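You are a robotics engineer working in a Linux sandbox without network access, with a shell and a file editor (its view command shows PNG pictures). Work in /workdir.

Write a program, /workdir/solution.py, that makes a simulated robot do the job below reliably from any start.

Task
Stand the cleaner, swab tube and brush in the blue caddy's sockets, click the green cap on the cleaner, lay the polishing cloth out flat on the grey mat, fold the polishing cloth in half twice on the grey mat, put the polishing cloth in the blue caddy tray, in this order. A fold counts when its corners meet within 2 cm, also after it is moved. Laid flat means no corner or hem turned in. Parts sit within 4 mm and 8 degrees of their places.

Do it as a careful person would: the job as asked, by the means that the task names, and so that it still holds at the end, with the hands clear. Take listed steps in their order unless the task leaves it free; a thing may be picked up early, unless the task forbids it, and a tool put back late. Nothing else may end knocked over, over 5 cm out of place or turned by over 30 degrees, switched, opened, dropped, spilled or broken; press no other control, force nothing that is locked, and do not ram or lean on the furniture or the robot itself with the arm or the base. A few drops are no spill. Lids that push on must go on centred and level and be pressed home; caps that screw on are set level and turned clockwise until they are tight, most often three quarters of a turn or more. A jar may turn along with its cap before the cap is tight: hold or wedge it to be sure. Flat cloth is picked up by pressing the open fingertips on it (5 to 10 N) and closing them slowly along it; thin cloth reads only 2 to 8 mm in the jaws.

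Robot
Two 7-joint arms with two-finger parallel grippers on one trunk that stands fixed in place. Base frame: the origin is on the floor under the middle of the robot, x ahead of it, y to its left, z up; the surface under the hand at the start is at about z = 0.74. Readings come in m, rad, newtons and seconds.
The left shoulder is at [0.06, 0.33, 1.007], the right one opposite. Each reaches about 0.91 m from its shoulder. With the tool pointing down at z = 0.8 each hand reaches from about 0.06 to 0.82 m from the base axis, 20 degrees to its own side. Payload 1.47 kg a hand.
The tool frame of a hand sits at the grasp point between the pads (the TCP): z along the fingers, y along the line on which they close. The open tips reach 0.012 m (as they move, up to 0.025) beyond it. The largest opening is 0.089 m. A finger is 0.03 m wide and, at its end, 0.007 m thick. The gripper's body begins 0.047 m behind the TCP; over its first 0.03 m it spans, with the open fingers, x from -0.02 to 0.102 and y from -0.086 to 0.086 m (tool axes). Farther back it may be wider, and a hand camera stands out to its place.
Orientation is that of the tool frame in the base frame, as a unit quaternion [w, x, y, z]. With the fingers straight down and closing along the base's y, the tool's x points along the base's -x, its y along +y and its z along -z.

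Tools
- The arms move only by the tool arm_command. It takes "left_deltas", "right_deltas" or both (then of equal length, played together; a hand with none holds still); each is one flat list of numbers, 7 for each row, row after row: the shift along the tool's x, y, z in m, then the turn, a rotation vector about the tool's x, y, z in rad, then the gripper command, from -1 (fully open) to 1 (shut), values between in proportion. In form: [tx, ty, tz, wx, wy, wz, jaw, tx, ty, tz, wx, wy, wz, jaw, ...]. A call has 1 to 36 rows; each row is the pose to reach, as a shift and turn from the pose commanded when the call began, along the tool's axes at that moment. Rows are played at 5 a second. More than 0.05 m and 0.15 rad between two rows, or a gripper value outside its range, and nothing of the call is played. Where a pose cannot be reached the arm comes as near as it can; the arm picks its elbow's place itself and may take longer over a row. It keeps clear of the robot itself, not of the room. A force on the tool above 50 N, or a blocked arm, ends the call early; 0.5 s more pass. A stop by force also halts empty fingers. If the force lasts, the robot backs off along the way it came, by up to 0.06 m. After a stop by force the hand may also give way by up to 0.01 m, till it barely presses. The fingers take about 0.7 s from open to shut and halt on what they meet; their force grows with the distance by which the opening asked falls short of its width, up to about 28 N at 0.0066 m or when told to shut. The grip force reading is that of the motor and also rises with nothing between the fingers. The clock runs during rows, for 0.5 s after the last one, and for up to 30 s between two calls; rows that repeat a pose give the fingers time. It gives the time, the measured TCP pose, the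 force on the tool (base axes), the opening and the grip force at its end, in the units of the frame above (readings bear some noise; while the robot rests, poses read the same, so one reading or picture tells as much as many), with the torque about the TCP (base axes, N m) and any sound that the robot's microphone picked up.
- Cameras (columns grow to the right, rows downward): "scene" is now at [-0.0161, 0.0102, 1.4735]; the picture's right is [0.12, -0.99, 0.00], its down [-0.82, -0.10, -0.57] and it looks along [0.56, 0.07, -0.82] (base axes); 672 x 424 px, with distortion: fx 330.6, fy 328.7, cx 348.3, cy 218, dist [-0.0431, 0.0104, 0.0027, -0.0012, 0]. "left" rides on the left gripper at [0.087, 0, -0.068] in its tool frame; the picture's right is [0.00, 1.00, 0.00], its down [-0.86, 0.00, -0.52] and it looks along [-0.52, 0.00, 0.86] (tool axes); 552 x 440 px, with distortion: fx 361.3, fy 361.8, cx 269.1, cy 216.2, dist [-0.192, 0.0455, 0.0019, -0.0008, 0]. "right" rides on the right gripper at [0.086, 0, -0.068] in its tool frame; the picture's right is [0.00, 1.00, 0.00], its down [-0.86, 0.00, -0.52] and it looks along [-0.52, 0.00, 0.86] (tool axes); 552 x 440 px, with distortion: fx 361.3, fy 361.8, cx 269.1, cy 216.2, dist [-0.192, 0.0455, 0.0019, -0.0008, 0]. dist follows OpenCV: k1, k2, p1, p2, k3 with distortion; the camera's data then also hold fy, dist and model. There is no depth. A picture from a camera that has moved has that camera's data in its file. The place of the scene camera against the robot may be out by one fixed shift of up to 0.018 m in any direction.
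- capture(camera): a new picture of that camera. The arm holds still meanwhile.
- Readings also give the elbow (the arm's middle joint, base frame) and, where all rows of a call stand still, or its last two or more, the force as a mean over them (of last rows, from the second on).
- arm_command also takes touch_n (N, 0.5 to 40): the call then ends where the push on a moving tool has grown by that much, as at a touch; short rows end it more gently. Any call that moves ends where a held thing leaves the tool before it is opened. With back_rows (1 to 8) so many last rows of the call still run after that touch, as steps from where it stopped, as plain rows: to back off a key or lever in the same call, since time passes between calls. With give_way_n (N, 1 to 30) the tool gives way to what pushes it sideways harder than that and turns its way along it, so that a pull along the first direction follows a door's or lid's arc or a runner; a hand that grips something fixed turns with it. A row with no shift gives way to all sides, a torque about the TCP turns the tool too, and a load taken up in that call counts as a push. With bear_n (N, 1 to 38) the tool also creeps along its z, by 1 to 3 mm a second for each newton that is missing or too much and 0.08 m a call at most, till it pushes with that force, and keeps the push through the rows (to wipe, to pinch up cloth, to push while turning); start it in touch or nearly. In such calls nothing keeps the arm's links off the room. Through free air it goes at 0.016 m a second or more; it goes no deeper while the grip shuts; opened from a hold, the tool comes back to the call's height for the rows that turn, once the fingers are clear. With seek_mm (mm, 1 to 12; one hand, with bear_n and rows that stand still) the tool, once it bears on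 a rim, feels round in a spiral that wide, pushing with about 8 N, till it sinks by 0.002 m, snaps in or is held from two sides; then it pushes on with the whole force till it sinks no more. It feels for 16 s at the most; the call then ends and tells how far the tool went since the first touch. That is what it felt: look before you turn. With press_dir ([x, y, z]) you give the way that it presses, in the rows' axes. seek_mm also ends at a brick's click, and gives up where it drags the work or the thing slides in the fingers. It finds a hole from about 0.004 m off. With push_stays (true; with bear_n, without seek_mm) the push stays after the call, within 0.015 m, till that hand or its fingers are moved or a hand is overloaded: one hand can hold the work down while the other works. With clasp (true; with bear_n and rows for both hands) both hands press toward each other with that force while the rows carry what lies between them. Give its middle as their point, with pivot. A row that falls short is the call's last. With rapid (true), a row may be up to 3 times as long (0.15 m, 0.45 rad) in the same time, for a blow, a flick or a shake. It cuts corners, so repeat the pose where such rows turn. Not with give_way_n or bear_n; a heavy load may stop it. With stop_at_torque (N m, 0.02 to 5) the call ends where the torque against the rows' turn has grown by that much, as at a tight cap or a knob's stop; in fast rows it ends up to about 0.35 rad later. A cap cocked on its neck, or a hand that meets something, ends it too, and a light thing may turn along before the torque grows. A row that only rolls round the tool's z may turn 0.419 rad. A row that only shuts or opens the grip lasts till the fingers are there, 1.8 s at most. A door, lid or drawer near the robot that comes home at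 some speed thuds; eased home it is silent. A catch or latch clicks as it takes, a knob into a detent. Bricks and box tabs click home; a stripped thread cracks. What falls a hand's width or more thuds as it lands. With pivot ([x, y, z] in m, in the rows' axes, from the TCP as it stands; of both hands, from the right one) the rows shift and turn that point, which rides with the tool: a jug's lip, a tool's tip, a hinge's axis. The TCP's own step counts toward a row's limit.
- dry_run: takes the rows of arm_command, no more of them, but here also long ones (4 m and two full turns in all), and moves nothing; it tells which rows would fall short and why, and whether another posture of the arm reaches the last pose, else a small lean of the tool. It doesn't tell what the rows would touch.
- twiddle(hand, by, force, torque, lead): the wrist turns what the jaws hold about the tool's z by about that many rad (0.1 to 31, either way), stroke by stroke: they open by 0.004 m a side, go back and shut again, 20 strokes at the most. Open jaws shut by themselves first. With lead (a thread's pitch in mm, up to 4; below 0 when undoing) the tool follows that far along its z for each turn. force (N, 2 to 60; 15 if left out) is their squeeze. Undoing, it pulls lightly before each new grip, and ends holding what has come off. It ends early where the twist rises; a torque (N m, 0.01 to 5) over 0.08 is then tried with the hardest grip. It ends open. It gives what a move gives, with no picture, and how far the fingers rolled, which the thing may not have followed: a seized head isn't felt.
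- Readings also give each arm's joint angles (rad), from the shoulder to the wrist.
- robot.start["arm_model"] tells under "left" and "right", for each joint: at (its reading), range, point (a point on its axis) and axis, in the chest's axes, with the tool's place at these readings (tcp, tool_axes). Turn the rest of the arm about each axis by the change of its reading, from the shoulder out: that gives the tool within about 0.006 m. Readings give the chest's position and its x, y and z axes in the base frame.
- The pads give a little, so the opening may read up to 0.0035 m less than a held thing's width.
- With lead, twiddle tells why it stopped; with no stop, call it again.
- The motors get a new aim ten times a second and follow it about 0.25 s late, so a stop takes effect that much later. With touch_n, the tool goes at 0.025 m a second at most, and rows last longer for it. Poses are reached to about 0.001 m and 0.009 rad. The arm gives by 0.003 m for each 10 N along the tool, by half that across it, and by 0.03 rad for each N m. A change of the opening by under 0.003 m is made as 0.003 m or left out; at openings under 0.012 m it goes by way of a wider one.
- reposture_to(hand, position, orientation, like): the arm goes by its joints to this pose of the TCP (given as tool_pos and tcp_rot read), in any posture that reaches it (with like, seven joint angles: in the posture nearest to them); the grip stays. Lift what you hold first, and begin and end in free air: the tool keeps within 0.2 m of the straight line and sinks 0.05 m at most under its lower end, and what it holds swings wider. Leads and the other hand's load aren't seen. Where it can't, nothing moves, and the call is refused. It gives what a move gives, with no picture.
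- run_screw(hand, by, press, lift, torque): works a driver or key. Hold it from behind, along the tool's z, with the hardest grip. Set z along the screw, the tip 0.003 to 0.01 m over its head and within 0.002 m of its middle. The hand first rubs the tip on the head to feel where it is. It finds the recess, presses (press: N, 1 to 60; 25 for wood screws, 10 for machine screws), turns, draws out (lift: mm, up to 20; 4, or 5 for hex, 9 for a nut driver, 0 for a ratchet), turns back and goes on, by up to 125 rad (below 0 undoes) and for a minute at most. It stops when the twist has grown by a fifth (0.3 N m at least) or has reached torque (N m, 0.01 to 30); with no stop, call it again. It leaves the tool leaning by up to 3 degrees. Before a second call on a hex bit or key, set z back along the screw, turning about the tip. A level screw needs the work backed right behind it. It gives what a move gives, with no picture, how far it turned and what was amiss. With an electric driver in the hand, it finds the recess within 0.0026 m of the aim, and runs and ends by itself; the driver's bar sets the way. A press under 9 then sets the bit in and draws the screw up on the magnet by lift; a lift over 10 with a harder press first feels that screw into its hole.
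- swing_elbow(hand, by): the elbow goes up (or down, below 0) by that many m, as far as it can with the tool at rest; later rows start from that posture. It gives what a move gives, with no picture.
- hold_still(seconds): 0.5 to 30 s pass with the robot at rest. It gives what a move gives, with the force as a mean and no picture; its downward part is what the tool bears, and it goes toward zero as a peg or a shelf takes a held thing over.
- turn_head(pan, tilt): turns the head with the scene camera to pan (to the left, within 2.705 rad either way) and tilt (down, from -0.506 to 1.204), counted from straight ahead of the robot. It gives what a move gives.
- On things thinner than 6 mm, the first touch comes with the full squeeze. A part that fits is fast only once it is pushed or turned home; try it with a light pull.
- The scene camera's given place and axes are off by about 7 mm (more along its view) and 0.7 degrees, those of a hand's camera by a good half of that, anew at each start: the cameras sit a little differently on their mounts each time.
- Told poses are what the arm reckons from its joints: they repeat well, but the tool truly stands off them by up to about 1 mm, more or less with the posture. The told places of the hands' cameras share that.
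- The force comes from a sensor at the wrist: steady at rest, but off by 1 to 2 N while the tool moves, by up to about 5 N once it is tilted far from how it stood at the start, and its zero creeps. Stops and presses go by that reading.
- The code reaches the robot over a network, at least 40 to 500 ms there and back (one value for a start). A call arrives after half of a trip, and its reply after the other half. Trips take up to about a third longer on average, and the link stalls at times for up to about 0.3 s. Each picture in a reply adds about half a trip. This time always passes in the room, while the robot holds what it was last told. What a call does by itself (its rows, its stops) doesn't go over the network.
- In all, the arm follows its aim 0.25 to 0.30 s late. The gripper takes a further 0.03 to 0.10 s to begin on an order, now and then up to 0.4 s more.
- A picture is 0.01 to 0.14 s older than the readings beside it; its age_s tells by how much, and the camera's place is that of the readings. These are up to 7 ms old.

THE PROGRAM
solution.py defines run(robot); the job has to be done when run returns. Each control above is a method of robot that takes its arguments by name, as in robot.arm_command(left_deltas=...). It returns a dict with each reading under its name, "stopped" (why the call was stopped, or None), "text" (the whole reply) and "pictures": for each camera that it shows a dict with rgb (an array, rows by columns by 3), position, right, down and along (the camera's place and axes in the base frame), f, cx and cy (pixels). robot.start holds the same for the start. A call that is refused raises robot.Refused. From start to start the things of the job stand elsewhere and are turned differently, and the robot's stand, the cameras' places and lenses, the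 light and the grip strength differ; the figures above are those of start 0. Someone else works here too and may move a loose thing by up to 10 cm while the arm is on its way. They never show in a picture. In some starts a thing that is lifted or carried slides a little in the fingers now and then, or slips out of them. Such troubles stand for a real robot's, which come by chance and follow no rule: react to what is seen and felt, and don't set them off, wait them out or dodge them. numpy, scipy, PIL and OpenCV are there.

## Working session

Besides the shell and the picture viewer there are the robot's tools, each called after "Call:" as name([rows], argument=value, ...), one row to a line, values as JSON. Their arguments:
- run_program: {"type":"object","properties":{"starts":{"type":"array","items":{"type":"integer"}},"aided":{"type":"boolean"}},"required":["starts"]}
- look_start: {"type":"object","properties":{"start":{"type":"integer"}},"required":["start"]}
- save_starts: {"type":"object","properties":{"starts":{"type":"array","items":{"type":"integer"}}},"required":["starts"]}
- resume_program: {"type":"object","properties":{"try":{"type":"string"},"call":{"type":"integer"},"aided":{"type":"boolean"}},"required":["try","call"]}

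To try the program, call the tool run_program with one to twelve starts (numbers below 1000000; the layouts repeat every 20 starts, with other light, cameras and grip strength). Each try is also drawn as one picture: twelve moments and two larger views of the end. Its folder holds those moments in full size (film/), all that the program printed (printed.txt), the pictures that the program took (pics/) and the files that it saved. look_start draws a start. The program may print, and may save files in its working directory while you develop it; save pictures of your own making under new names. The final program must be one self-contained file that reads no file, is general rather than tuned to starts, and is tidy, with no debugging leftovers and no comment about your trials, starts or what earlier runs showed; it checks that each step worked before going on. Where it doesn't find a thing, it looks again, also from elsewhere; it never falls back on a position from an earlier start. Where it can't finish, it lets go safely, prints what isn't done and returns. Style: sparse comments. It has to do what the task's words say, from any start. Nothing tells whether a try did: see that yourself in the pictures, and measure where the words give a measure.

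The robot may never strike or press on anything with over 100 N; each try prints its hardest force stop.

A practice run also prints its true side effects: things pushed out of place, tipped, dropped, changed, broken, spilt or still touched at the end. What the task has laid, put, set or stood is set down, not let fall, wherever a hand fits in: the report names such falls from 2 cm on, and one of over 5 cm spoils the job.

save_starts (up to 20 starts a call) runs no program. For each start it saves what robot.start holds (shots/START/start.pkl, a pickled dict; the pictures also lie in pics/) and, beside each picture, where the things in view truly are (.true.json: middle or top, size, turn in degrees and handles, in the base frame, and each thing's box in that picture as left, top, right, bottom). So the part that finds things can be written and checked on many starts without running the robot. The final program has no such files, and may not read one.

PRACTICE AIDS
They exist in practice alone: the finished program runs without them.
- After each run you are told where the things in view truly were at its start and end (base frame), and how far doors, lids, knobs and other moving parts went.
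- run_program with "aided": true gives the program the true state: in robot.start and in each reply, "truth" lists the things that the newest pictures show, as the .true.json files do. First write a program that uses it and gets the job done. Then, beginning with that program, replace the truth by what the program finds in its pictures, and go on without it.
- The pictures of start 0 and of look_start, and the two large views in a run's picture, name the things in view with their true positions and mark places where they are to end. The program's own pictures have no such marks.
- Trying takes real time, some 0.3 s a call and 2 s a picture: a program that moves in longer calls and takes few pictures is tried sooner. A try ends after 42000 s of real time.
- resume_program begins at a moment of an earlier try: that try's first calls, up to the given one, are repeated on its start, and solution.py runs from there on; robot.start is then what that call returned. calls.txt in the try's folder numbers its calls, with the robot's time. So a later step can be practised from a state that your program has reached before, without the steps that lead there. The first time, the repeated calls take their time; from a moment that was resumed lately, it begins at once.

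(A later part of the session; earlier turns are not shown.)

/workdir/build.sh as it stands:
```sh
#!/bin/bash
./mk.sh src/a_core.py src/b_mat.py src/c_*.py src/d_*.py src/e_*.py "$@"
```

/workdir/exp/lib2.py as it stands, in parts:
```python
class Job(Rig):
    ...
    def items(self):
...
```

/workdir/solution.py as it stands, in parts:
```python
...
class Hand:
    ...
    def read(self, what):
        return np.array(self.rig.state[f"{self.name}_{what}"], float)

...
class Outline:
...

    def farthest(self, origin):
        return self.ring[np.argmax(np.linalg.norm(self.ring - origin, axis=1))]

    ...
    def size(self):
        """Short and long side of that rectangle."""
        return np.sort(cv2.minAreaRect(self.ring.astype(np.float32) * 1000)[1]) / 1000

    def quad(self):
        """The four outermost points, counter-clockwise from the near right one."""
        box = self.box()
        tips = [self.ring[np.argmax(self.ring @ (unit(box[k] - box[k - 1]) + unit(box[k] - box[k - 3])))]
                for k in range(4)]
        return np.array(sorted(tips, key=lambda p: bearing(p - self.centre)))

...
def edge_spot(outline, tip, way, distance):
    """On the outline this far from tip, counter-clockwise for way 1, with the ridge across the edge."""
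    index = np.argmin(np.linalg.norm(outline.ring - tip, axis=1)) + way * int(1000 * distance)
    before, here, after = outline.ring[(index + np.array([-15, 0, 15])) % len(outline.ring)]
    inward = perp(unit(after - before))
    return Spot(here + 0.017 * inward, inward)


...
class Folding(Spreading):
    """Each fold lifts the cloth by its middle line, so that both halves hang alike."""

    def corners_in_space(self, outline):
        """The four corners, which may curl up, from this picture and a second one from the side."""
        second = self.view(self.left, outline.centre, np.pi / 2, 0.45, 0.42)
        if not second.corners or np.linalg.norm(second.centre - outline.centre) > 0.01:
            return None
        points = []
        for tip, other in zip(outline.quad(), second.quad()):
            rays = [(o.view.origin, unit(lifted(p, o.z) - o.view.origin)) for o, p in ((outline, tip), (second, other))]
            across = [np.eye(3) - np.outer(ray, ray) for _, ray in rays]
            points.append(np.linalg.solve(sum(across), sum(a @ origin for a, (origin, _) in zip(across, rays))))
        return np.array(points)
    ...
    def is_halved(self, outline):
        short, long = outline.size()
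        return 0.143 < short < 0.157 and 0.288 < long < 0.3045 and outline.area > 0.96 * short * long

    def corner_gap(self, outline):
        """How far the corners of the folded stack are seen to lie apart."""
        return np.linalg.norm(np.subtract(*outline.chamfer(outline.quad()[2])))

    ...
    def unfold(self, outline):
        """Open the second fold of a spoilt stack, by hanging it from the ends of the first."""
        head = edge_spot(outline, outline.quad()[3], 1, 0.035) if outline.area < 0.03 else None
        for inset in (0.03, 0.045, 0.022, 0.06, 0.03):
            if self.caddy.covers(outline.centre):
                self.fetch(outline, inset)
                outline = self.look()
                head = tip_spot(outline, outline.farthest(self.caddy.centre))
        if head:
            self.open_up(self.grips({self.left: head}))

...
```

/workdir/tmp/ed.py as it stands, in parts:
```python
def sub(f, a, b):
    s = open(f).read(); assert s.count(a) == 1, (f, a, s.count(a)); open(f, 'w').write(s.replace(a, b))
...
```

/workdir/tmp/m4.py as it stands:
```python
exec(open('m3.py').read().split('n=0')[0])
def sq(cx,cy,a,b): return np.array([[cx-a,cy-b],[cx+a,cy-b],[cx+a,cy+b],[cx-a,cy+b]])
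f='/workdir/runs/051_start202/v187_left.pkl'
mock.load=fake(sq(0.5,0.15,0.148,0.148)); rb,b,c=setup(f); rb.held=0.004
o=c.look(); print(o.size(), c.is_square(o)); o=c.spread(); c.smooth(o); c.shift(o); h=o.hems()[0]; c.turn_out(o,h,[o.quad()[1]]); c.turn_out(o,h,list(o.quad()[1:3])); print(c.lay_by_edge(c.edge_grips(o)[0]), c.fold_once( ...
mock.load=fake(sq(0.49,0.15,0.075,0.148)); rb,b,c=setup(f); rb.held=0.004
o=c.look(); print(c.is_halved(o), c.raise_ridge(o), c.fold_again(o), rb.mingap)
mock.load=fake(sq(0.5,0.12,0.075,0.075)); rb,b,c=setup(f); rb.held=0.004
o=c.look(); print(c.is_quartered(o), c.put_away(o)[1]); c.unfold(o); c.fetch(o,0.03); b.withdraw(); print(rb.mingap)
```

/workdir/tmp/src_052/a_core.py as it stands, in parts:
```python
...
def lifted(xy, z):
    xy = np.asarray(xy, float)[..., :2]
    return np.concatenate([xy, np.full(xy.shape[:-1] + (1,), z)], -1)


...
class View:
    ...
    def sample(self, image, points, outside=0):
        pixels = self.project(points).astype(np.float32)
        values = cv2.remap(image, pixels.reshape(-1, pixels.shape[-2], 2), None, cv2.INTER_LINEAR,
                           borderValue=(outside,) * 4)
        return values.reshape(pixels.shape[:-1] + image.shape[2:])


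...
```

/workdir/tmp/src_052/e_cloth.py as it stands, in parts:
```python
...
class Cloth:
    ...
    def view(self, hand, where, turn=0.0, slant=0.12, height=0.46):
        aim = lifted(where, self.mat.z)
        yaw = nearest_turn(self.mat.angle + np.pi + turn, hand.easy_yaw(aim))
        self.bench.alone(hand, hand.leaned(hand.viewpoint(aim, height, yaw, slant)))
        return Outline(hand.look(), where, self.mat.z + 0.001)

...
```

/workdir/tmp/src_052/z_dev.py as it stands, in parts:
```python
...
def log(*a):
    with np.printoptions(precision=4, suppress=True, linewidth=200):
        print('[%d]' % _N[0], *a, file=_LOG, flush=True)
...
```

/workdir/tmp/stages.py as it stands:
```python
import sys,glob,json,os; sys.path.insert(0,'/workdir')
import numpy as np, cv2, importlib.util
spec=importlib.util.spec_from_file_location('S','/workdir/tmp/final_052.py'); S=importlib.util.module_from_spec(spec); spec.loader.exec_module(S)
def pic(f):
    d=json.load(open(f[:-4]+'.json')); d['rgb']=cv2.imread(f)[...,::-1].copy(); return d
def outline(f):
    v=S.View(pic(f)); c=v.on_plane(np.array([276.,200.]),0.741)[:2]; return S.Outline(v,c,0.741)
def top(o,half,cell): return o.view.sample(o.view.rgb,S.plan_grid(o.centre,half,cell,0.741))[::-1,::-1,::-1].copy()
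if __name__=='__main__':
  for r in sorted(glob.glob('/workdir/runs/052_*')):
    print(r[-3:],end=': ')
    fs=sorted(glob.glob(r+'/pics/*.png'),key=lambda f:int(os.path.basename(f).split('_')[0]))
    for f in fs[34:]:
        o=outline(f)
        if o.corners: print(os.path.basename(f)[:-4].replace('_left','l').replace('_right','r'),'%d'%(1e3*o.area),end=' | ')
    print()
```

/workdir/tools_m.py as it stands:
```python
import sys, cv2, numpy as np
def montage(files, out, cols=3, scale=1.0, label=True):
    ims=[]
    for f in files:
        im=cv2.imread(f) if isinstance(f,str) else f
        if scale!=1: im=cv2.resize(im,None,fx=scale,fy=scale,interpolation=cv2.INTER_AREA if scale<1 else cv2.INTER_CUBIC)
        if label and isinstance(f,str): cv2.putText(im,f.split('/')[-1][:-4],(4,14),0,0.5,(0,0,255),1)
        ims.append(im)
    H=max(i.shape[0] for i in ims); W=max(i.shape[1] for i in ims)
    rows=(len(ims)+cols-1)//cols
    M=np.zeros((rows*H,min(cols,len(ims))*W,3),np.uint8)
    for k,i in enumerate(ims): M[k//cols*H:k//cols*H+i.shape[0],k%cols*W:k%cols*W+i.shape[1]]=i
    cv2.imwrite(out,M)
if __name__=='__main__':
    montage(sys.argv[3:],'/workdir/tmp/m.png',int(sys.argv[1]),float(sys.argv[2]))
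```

```bash
cd /workdir; cat > tmp/st2.py <<'P'
from stages import *
from tools_m import montage
T={220:(774,786,816,826),221:(483,496,524,534),222:(239,252,282,293),223:(217,230,260,271),224:(231,244,274,285),225:(232,245,275,286),226:(247,260,289,300),227:(291,303,333,344),228:(330,342,371,381),229:(195,210,240,251),230:(220,233,265,276),231:(216,229,259,270)}
def F(s,n): return glob.glob('/workdir/runs/052_start%d/pics/%03d_*.png'%(s,n))[0]
if __name__=='__main__':
    ims=[]
    for k in (0,1):
        for s,ns in T.items():
            im=top(outline(F(s,ns[k])),0.2,0.0015); cv2.putText(im,str(s),(4,14),0,0.5,(0,0,255),1); ims.append(im)
    montage(ims,'/workdir/tmp/m.png',6)
    ims=[]
    for k in (2,3):
        for s,ns in T.items():
            im=top(outline(F(s,ns[k])),0.1,0.00075); g=im[...,1].astype(np.float32); g=cv2.GaussianBlur(g,(0,0),2); m=np.median(g[80:190,80:190])
            im=cv2.cvtColor(np.clip(128+(g/m-1)*700,0,255).astype(np.uint8),cv2.COLOR_GRAY2BGR); cv2.putText(im,str(s),(4,14),0,0.5,(0,0,255),1); ims.append(im)
    montage(ims,'/workdir/tmp/m2.png',6)
P
cd tmp; python st2.py
```

```text
(no output)
```

View /workdir/tmp/m.png

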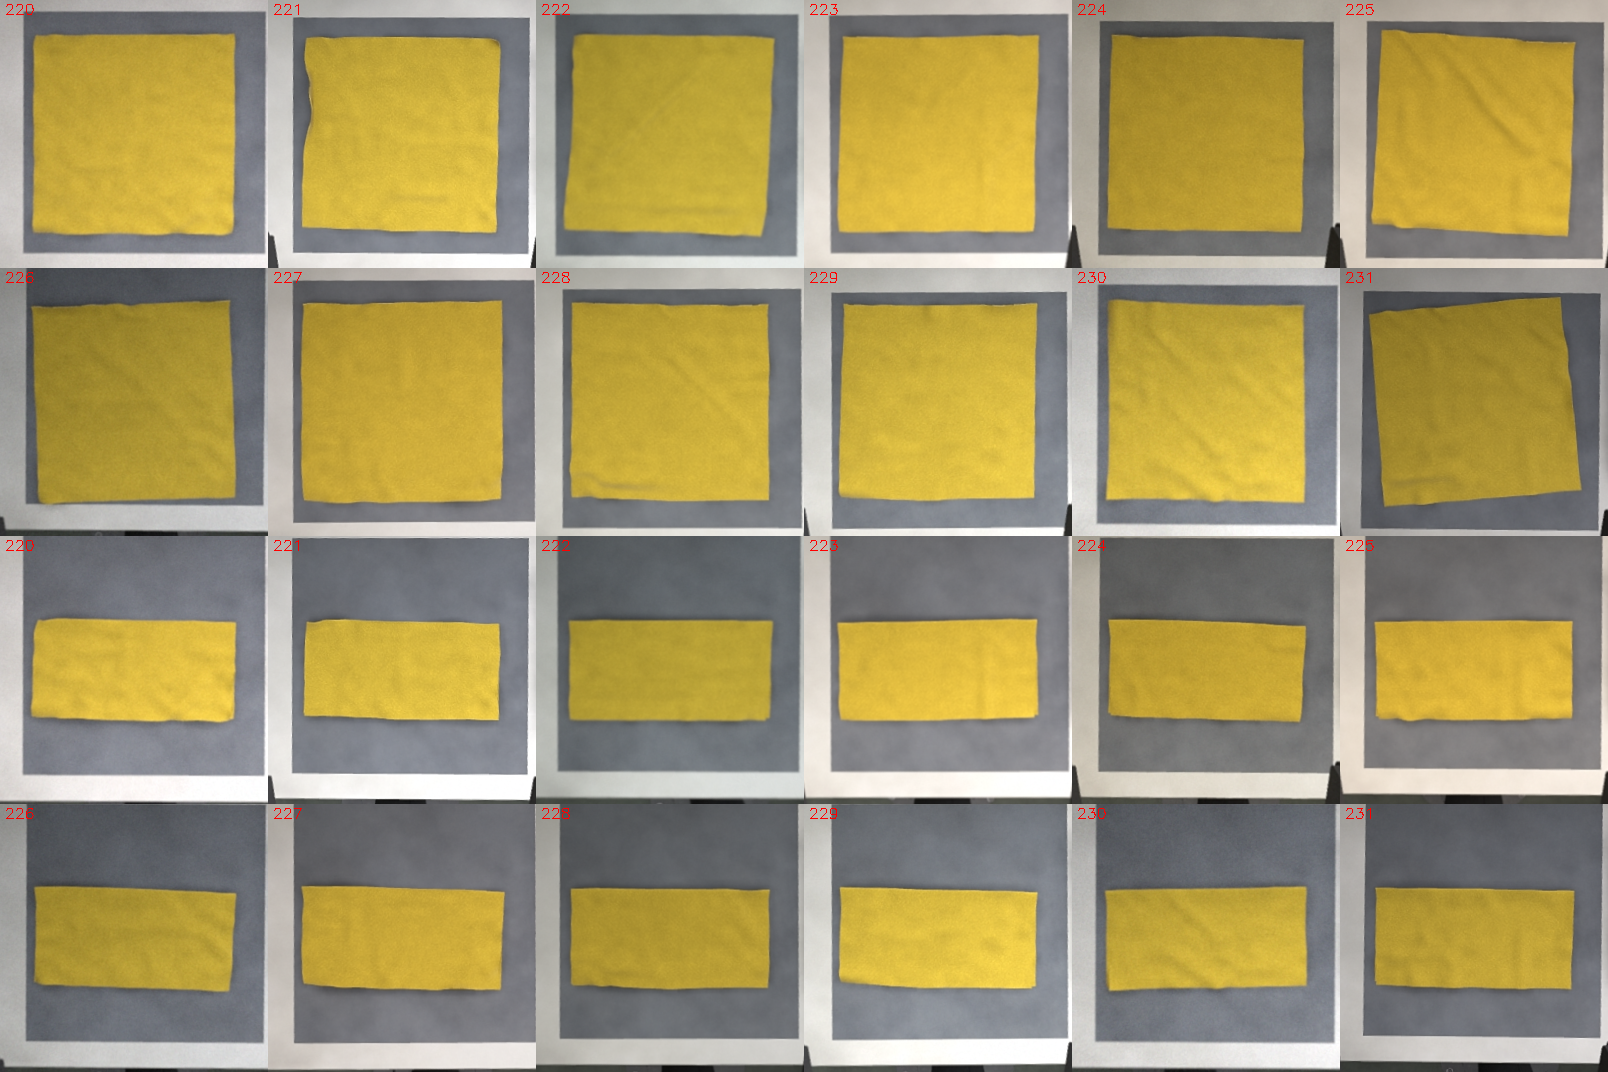

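View /workdir/tmp/m2.png

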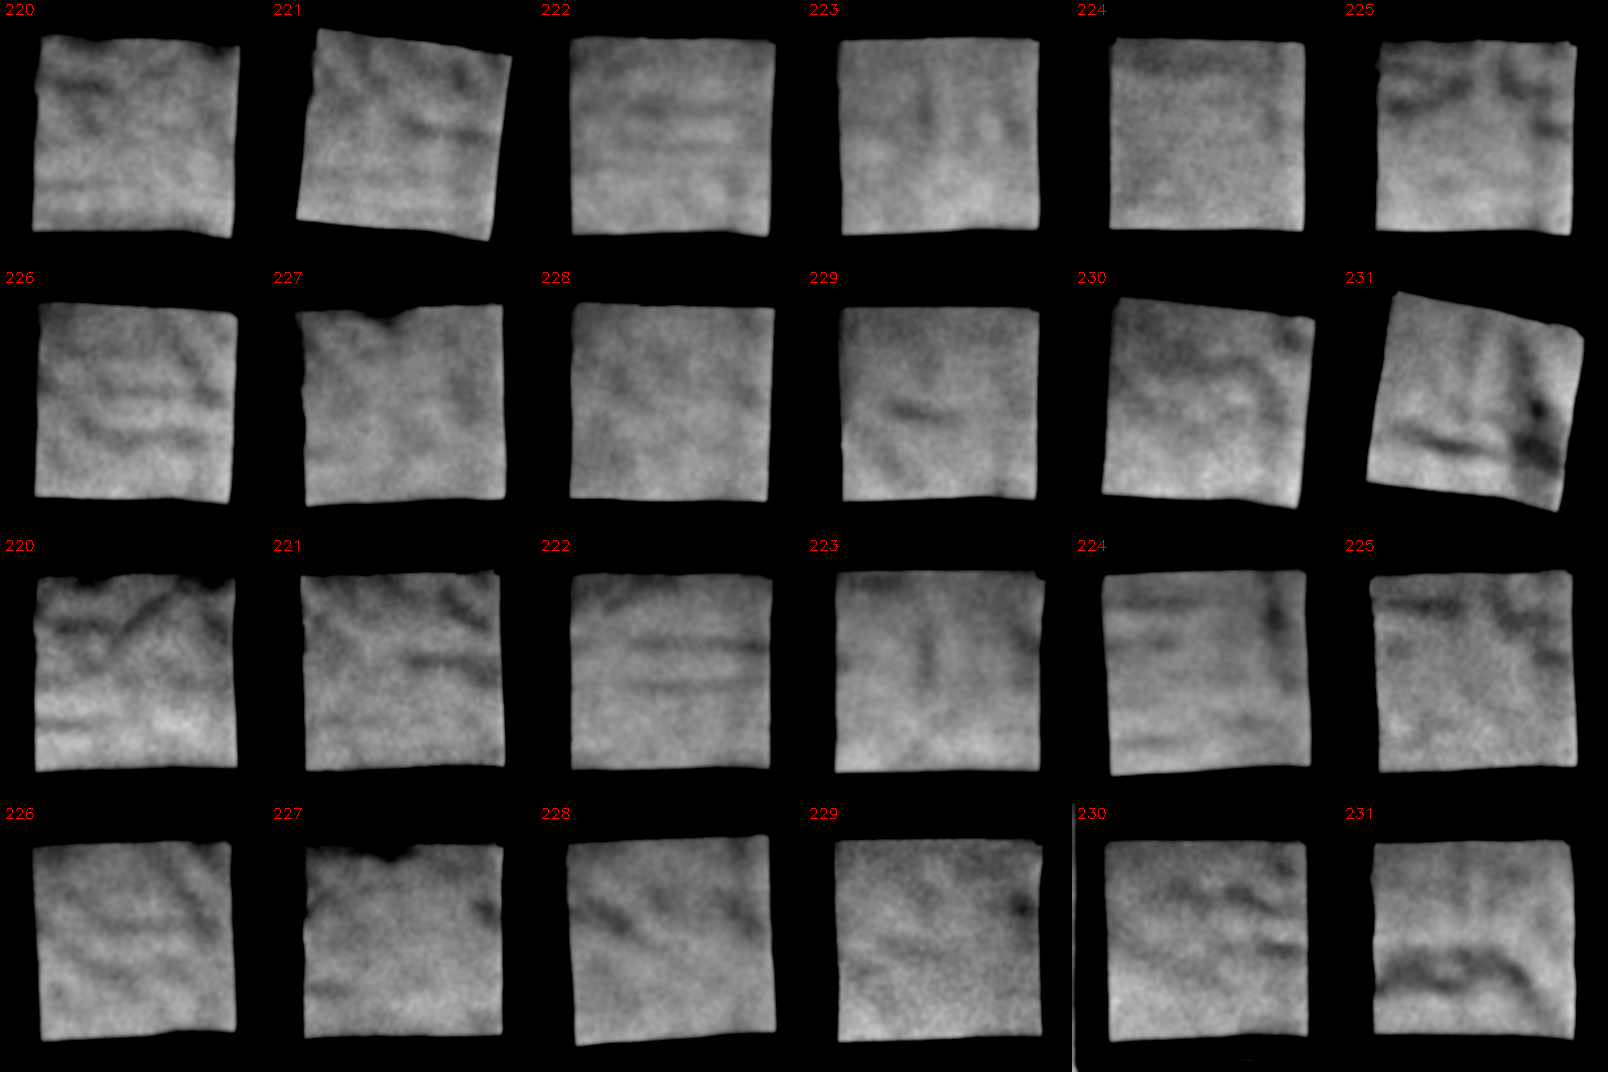

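```bash
cd /workdir/tmp; cat > st3.py <<'P'
from st2 import *
def shade(o,blur,margin=10):
    light=cv2.GaussianBlur(np.log(o.view.sample(o.view.rgb,o.grid)[...,:2].mean(-1)+5)*o.mask,(0,0),blur)/(cv2.GaussianBlur(o.mask.astype(float),(0,0),blur)+1e-9)
    inner=cv2.erode(o.mask,np.ones((2*margin+1,)*2))>0
    A=S.lifted(o.grid[inner],1.0); r=light[inner]-A@np.linalg.lstsq(A,light[inner],rcond=None)[0]
    return np.round(1000*np.array([r.std(),-np.percentile(r,2),np.percentile(r,98)-np.percentile(r,2)]))
for s,ns in T.items():
    print(s,*[shade(outline(F(s,ns[k])),b) for b in (3,6) for k in (2,3)], 'side', shade(outline(F(s,[n for n in range(ns[2]+1,ns[3]) if glob.glob('/workdir/runs/052_start%d/pics/%03d_*.png'%(s,n))][0])),6))
for s,n in ((220,582),(220,592),(220,599),(220,606),(220,614),(221,325)): print(s,n,shade(outline(F(s,n)),3),shade(outline(F(s,n)),6))
ims=[]
for s,n in ((220,539),(220,552),(220,561),(220,582),(220,592),(220,599),(220,606),(220,614),(221,283),(221,296),(221,303),(221,325),(221,381),(221,395),(221,483),(221,485),(231,236),(231,259)):
    o=outline(F(s,n)); h=0.2 if o.area>0.03 else 0.11
    im=top(o,h,h/133); cv2.putText(im,'%d/%d'%(s,n),(4,14),0,0.5,(0,0,255),1); ims.append(im)
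montage(ims,'/workdir/tmp/m.png',6)
P
python st3.py
```

```text
220 [19. 47. 76.] [23. 48. 89.] [16. 43. 65.] [18. 39. 72.] side [15. 40. 60.]
221 [17. 38. 70.] [21. 47. 87.] [13. 27. 53.] [17. 35. 69.] side [11. 22. 41.]
222 [14. 31. 60.] [17. 47. 77.] [12. 26. 49.] [15. 43. 68.] side [ 8. 17. 33.]
223 [15. 36. 63.] [15. 40. 68.] [12. 29. 50.] [13. 34. 56.] side [10. 21. 40.]
224 [15. 32. 60.] [18. 40. 68.] [12. 25. 47.] [14. 32. 53.] side [ 9. 21. 39.]
225 [22. 54. 95.] [21. 51. 91.] [18. 43. 75.] [16. 38. 69.] side [15. 36. 59.]
226 [19. 42. 76.] [18. 40. 74.] [14. 32. 58.] [14. 32. 57.] side [11. 26. 47.]
227 [18. 39. 67.] [22. 62. 92.] [18. 45. 70.] [21. 56. 83.] side [14. 37. 56.]
228 [15. 33. 58.] [19. 53. 83.] [13. 29. 49.] [16. 42. 65.] side [10. 23. 40.]
229 [16. 38. 65.] [18. 43. 76.] [13. 30. 54.] [15. 37. 64.] side [10. 19. 37.]
230 [19. 39. 78.] [19. 43. 82.] [15. 31. 62.] [14. 30. 58.] side [12. 24. 47.]
231 [ 42. 100. 183.] [ 34.  71. 124.] [ 35.  83. 155.] [ 28.  59. 102.] side [24. 48. 94.]
220 582 [ 27.  72. 113.] [21. 56. 88.]
220 592 [21. 54. 89.] [17. 40. 65.]
220 599 [20. 54. 89.] [16. 39. 63.]
220 606 [23. 63. 97.] [18. 51. 74.]
220 614 [ 37. 103. 163.] [ 29.  71. 126.]
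221 325 [20. 44. 79.] [17. 37. 66.]
```

View /workdir/tmp/m.png

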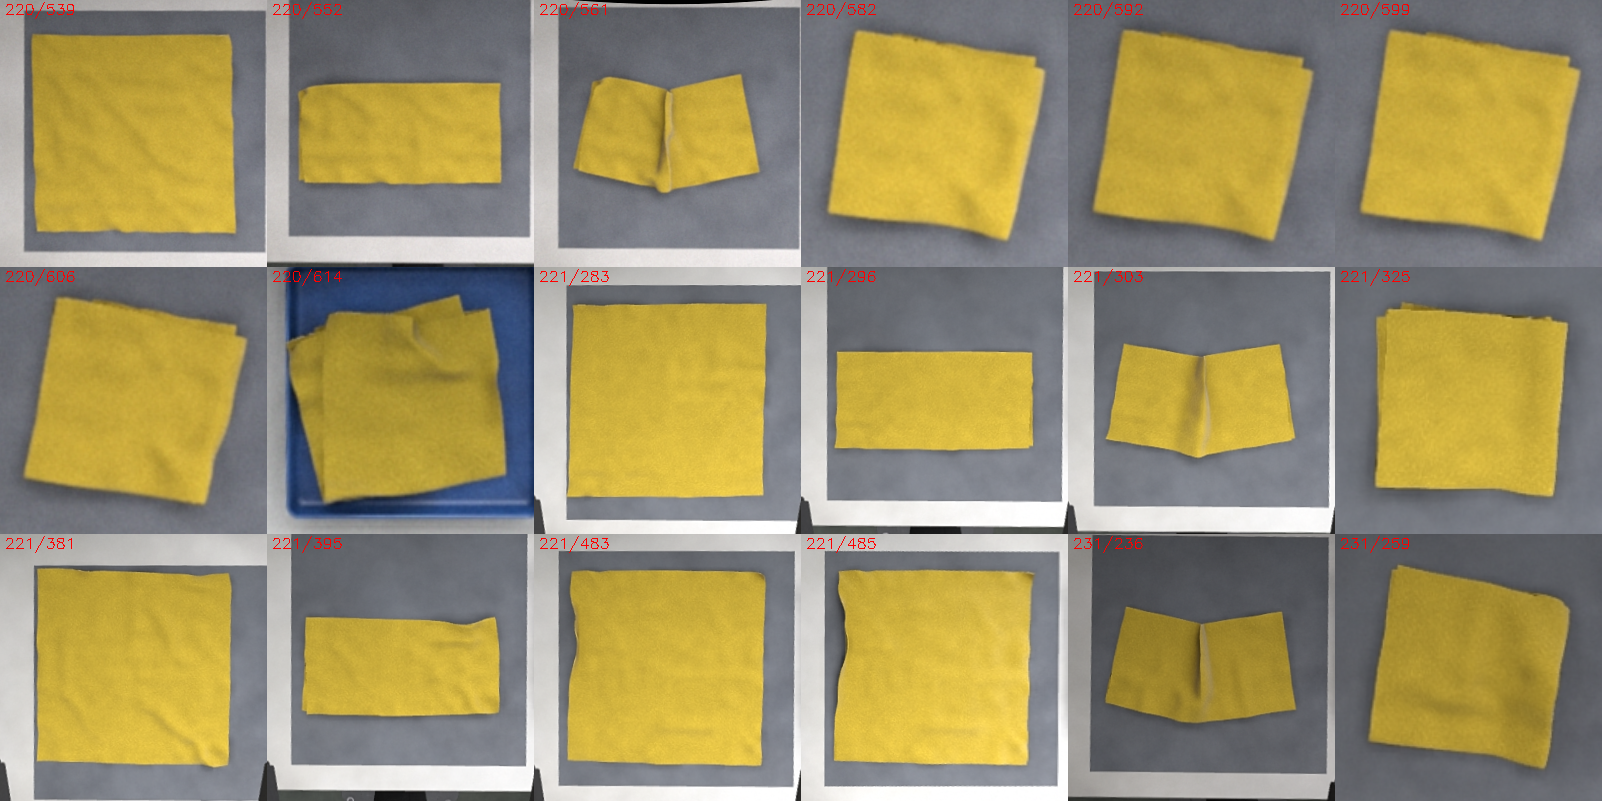

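```bash
cd /workdir; python - <<'P'
exec(open('tmp/ed.py').read())
sub(S,'''    def farthest(self, origin):
''','''    def unevenness(self):
        """How much the shading varies well inside the outline. A buckle under the top layer shows in it."""
        light = cv2.GaussianBlur(np.log(self.view.sample(self.view.rgb, self.grid)[..., :2].mean(-1) + 5), (0, 0), 3)
        inner = cv2.erode(self.mask, np.ones((21, 21))) > 0
        plane = lifted(self.grid[inner], 1.0)
        return np.std(light[inner] - plane @ np.linalg.lstsq(plane, light[inner], rcond=None)[0])

    def farthest(self, origin):
''')
sub(F,'''so that both halves hang alike."""

''','''so that both halves hang alike."""

    refolds = 0

''')
sub(F,'''        short, long = outline.size()
        return (0.144 < short and long < min(0.159, 0.313 - short) and outline.area > max(0.92 * short * long, 0.0212)
                and self.corner_gap(outline) < 0.0195)
''','''        """Whether the stack is square, closed and even, allowing for the creases that each refolding adds."""
        short, long = outline.size()
        return (0.144 < short and long < min(0.159, 0.313 - short) and outline.area > max(0.92 * short * long, 0.0212)
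                and self.corner_gap(outline) < 0.0195 and outline.unevenness() < 0.03 + 0.005 * self.refolds)
''')
sub(F,'''        head = edge_spot(outline, outline.quad()[3], 1, 0.035) if''','''        self.refolds += 1
        head = edge_spot(outline, outline.quad()[3], 1, 0.035) if''')
P
./build.sh src/z_dev.py; (cd tmp; python m4.py); ./final.sh; diff solution.py tmp/final_052.py; cd tmp; sed 's#/workdir/tmp/final_052.py#/workdir/solution.py#' -i stages.py; python - <<'P'
from st2 import *
import time
t=time.time()
for s,ns in T.items(): print(s,[round(1000*outline(F(s,n)).unevenness(),1) for n in ns[2:]])
print(time.time()-t)
P
cd ..; awk 'length > 120' solution.py | wc -l; cp solution.py tmp/final_053.py; rm -rf tmp/src_053; cp -r src tmp/src_053
```

```text
[0.29788306 0.29799997] True
True False 0.12217027222515889
True True True 0.33582980854929384
True False
0.18552606952066306
1640 solution.py
0
509,515d508
<     def unevenness(self):
<         """How much the shading varies well inside the outline. A buckle under the top layer shows in it."""
<         light = cv2.GaussianBlur(np.log(self.view.sample(self.view.rgb, self.grid)[..., :2].mean(-1) + 5), (0, 0), 3)
<         inner = cv2.erode(self.mask, np.ones((21, 21))) > 0
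<         plane = lifted(self.grid[inner], 1.0)
<         return np.std(light[inner] - plane @ np.linalg.lstsq(plane, light[inner], rcond=None)[0])
< 
1427,1428d1419
<     refolds = 0
< 
1467d1457
<         """Whether the stack is square, closed and even, allowing for the creases that each refolding adds."""
1470c1460
<                 and self.corner_gap(outline) < 0.0195 and outline.unevenness() < 0.03 + 0.005 * self.refolds)
---
>                 and self.corner_gap(outline) < 0.0195)
1580d1569
<         self.refolds += 1
220 [np.float64(18.7), np.float64(23.0)]
221 [np.float64(17.1), np.float64(20.9)]
222 [np.float64(14.1), np.float64(17.5)]
223 [np.float64(14.8), np.float64(15.4)]
224 [np.float64(14.6), np.float64(17.8)]
225 [np.float64(21.6), np.float64(20.9)]
226 [np.float64(18.8), np.float64(18.2)]
227 [np.float64(18.4), np.float64(22.3)]
228 [np.float64(14.9), np.float64(19.3)]
229 [np.float64(15.8), np.float64(17.9)]
230 [np.float64(19.4), np.float64(19.3)]
231 [np.float64(41.6), np.float64(33.6)]
3.208372116088867
0
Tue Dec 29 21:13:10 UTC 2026
```

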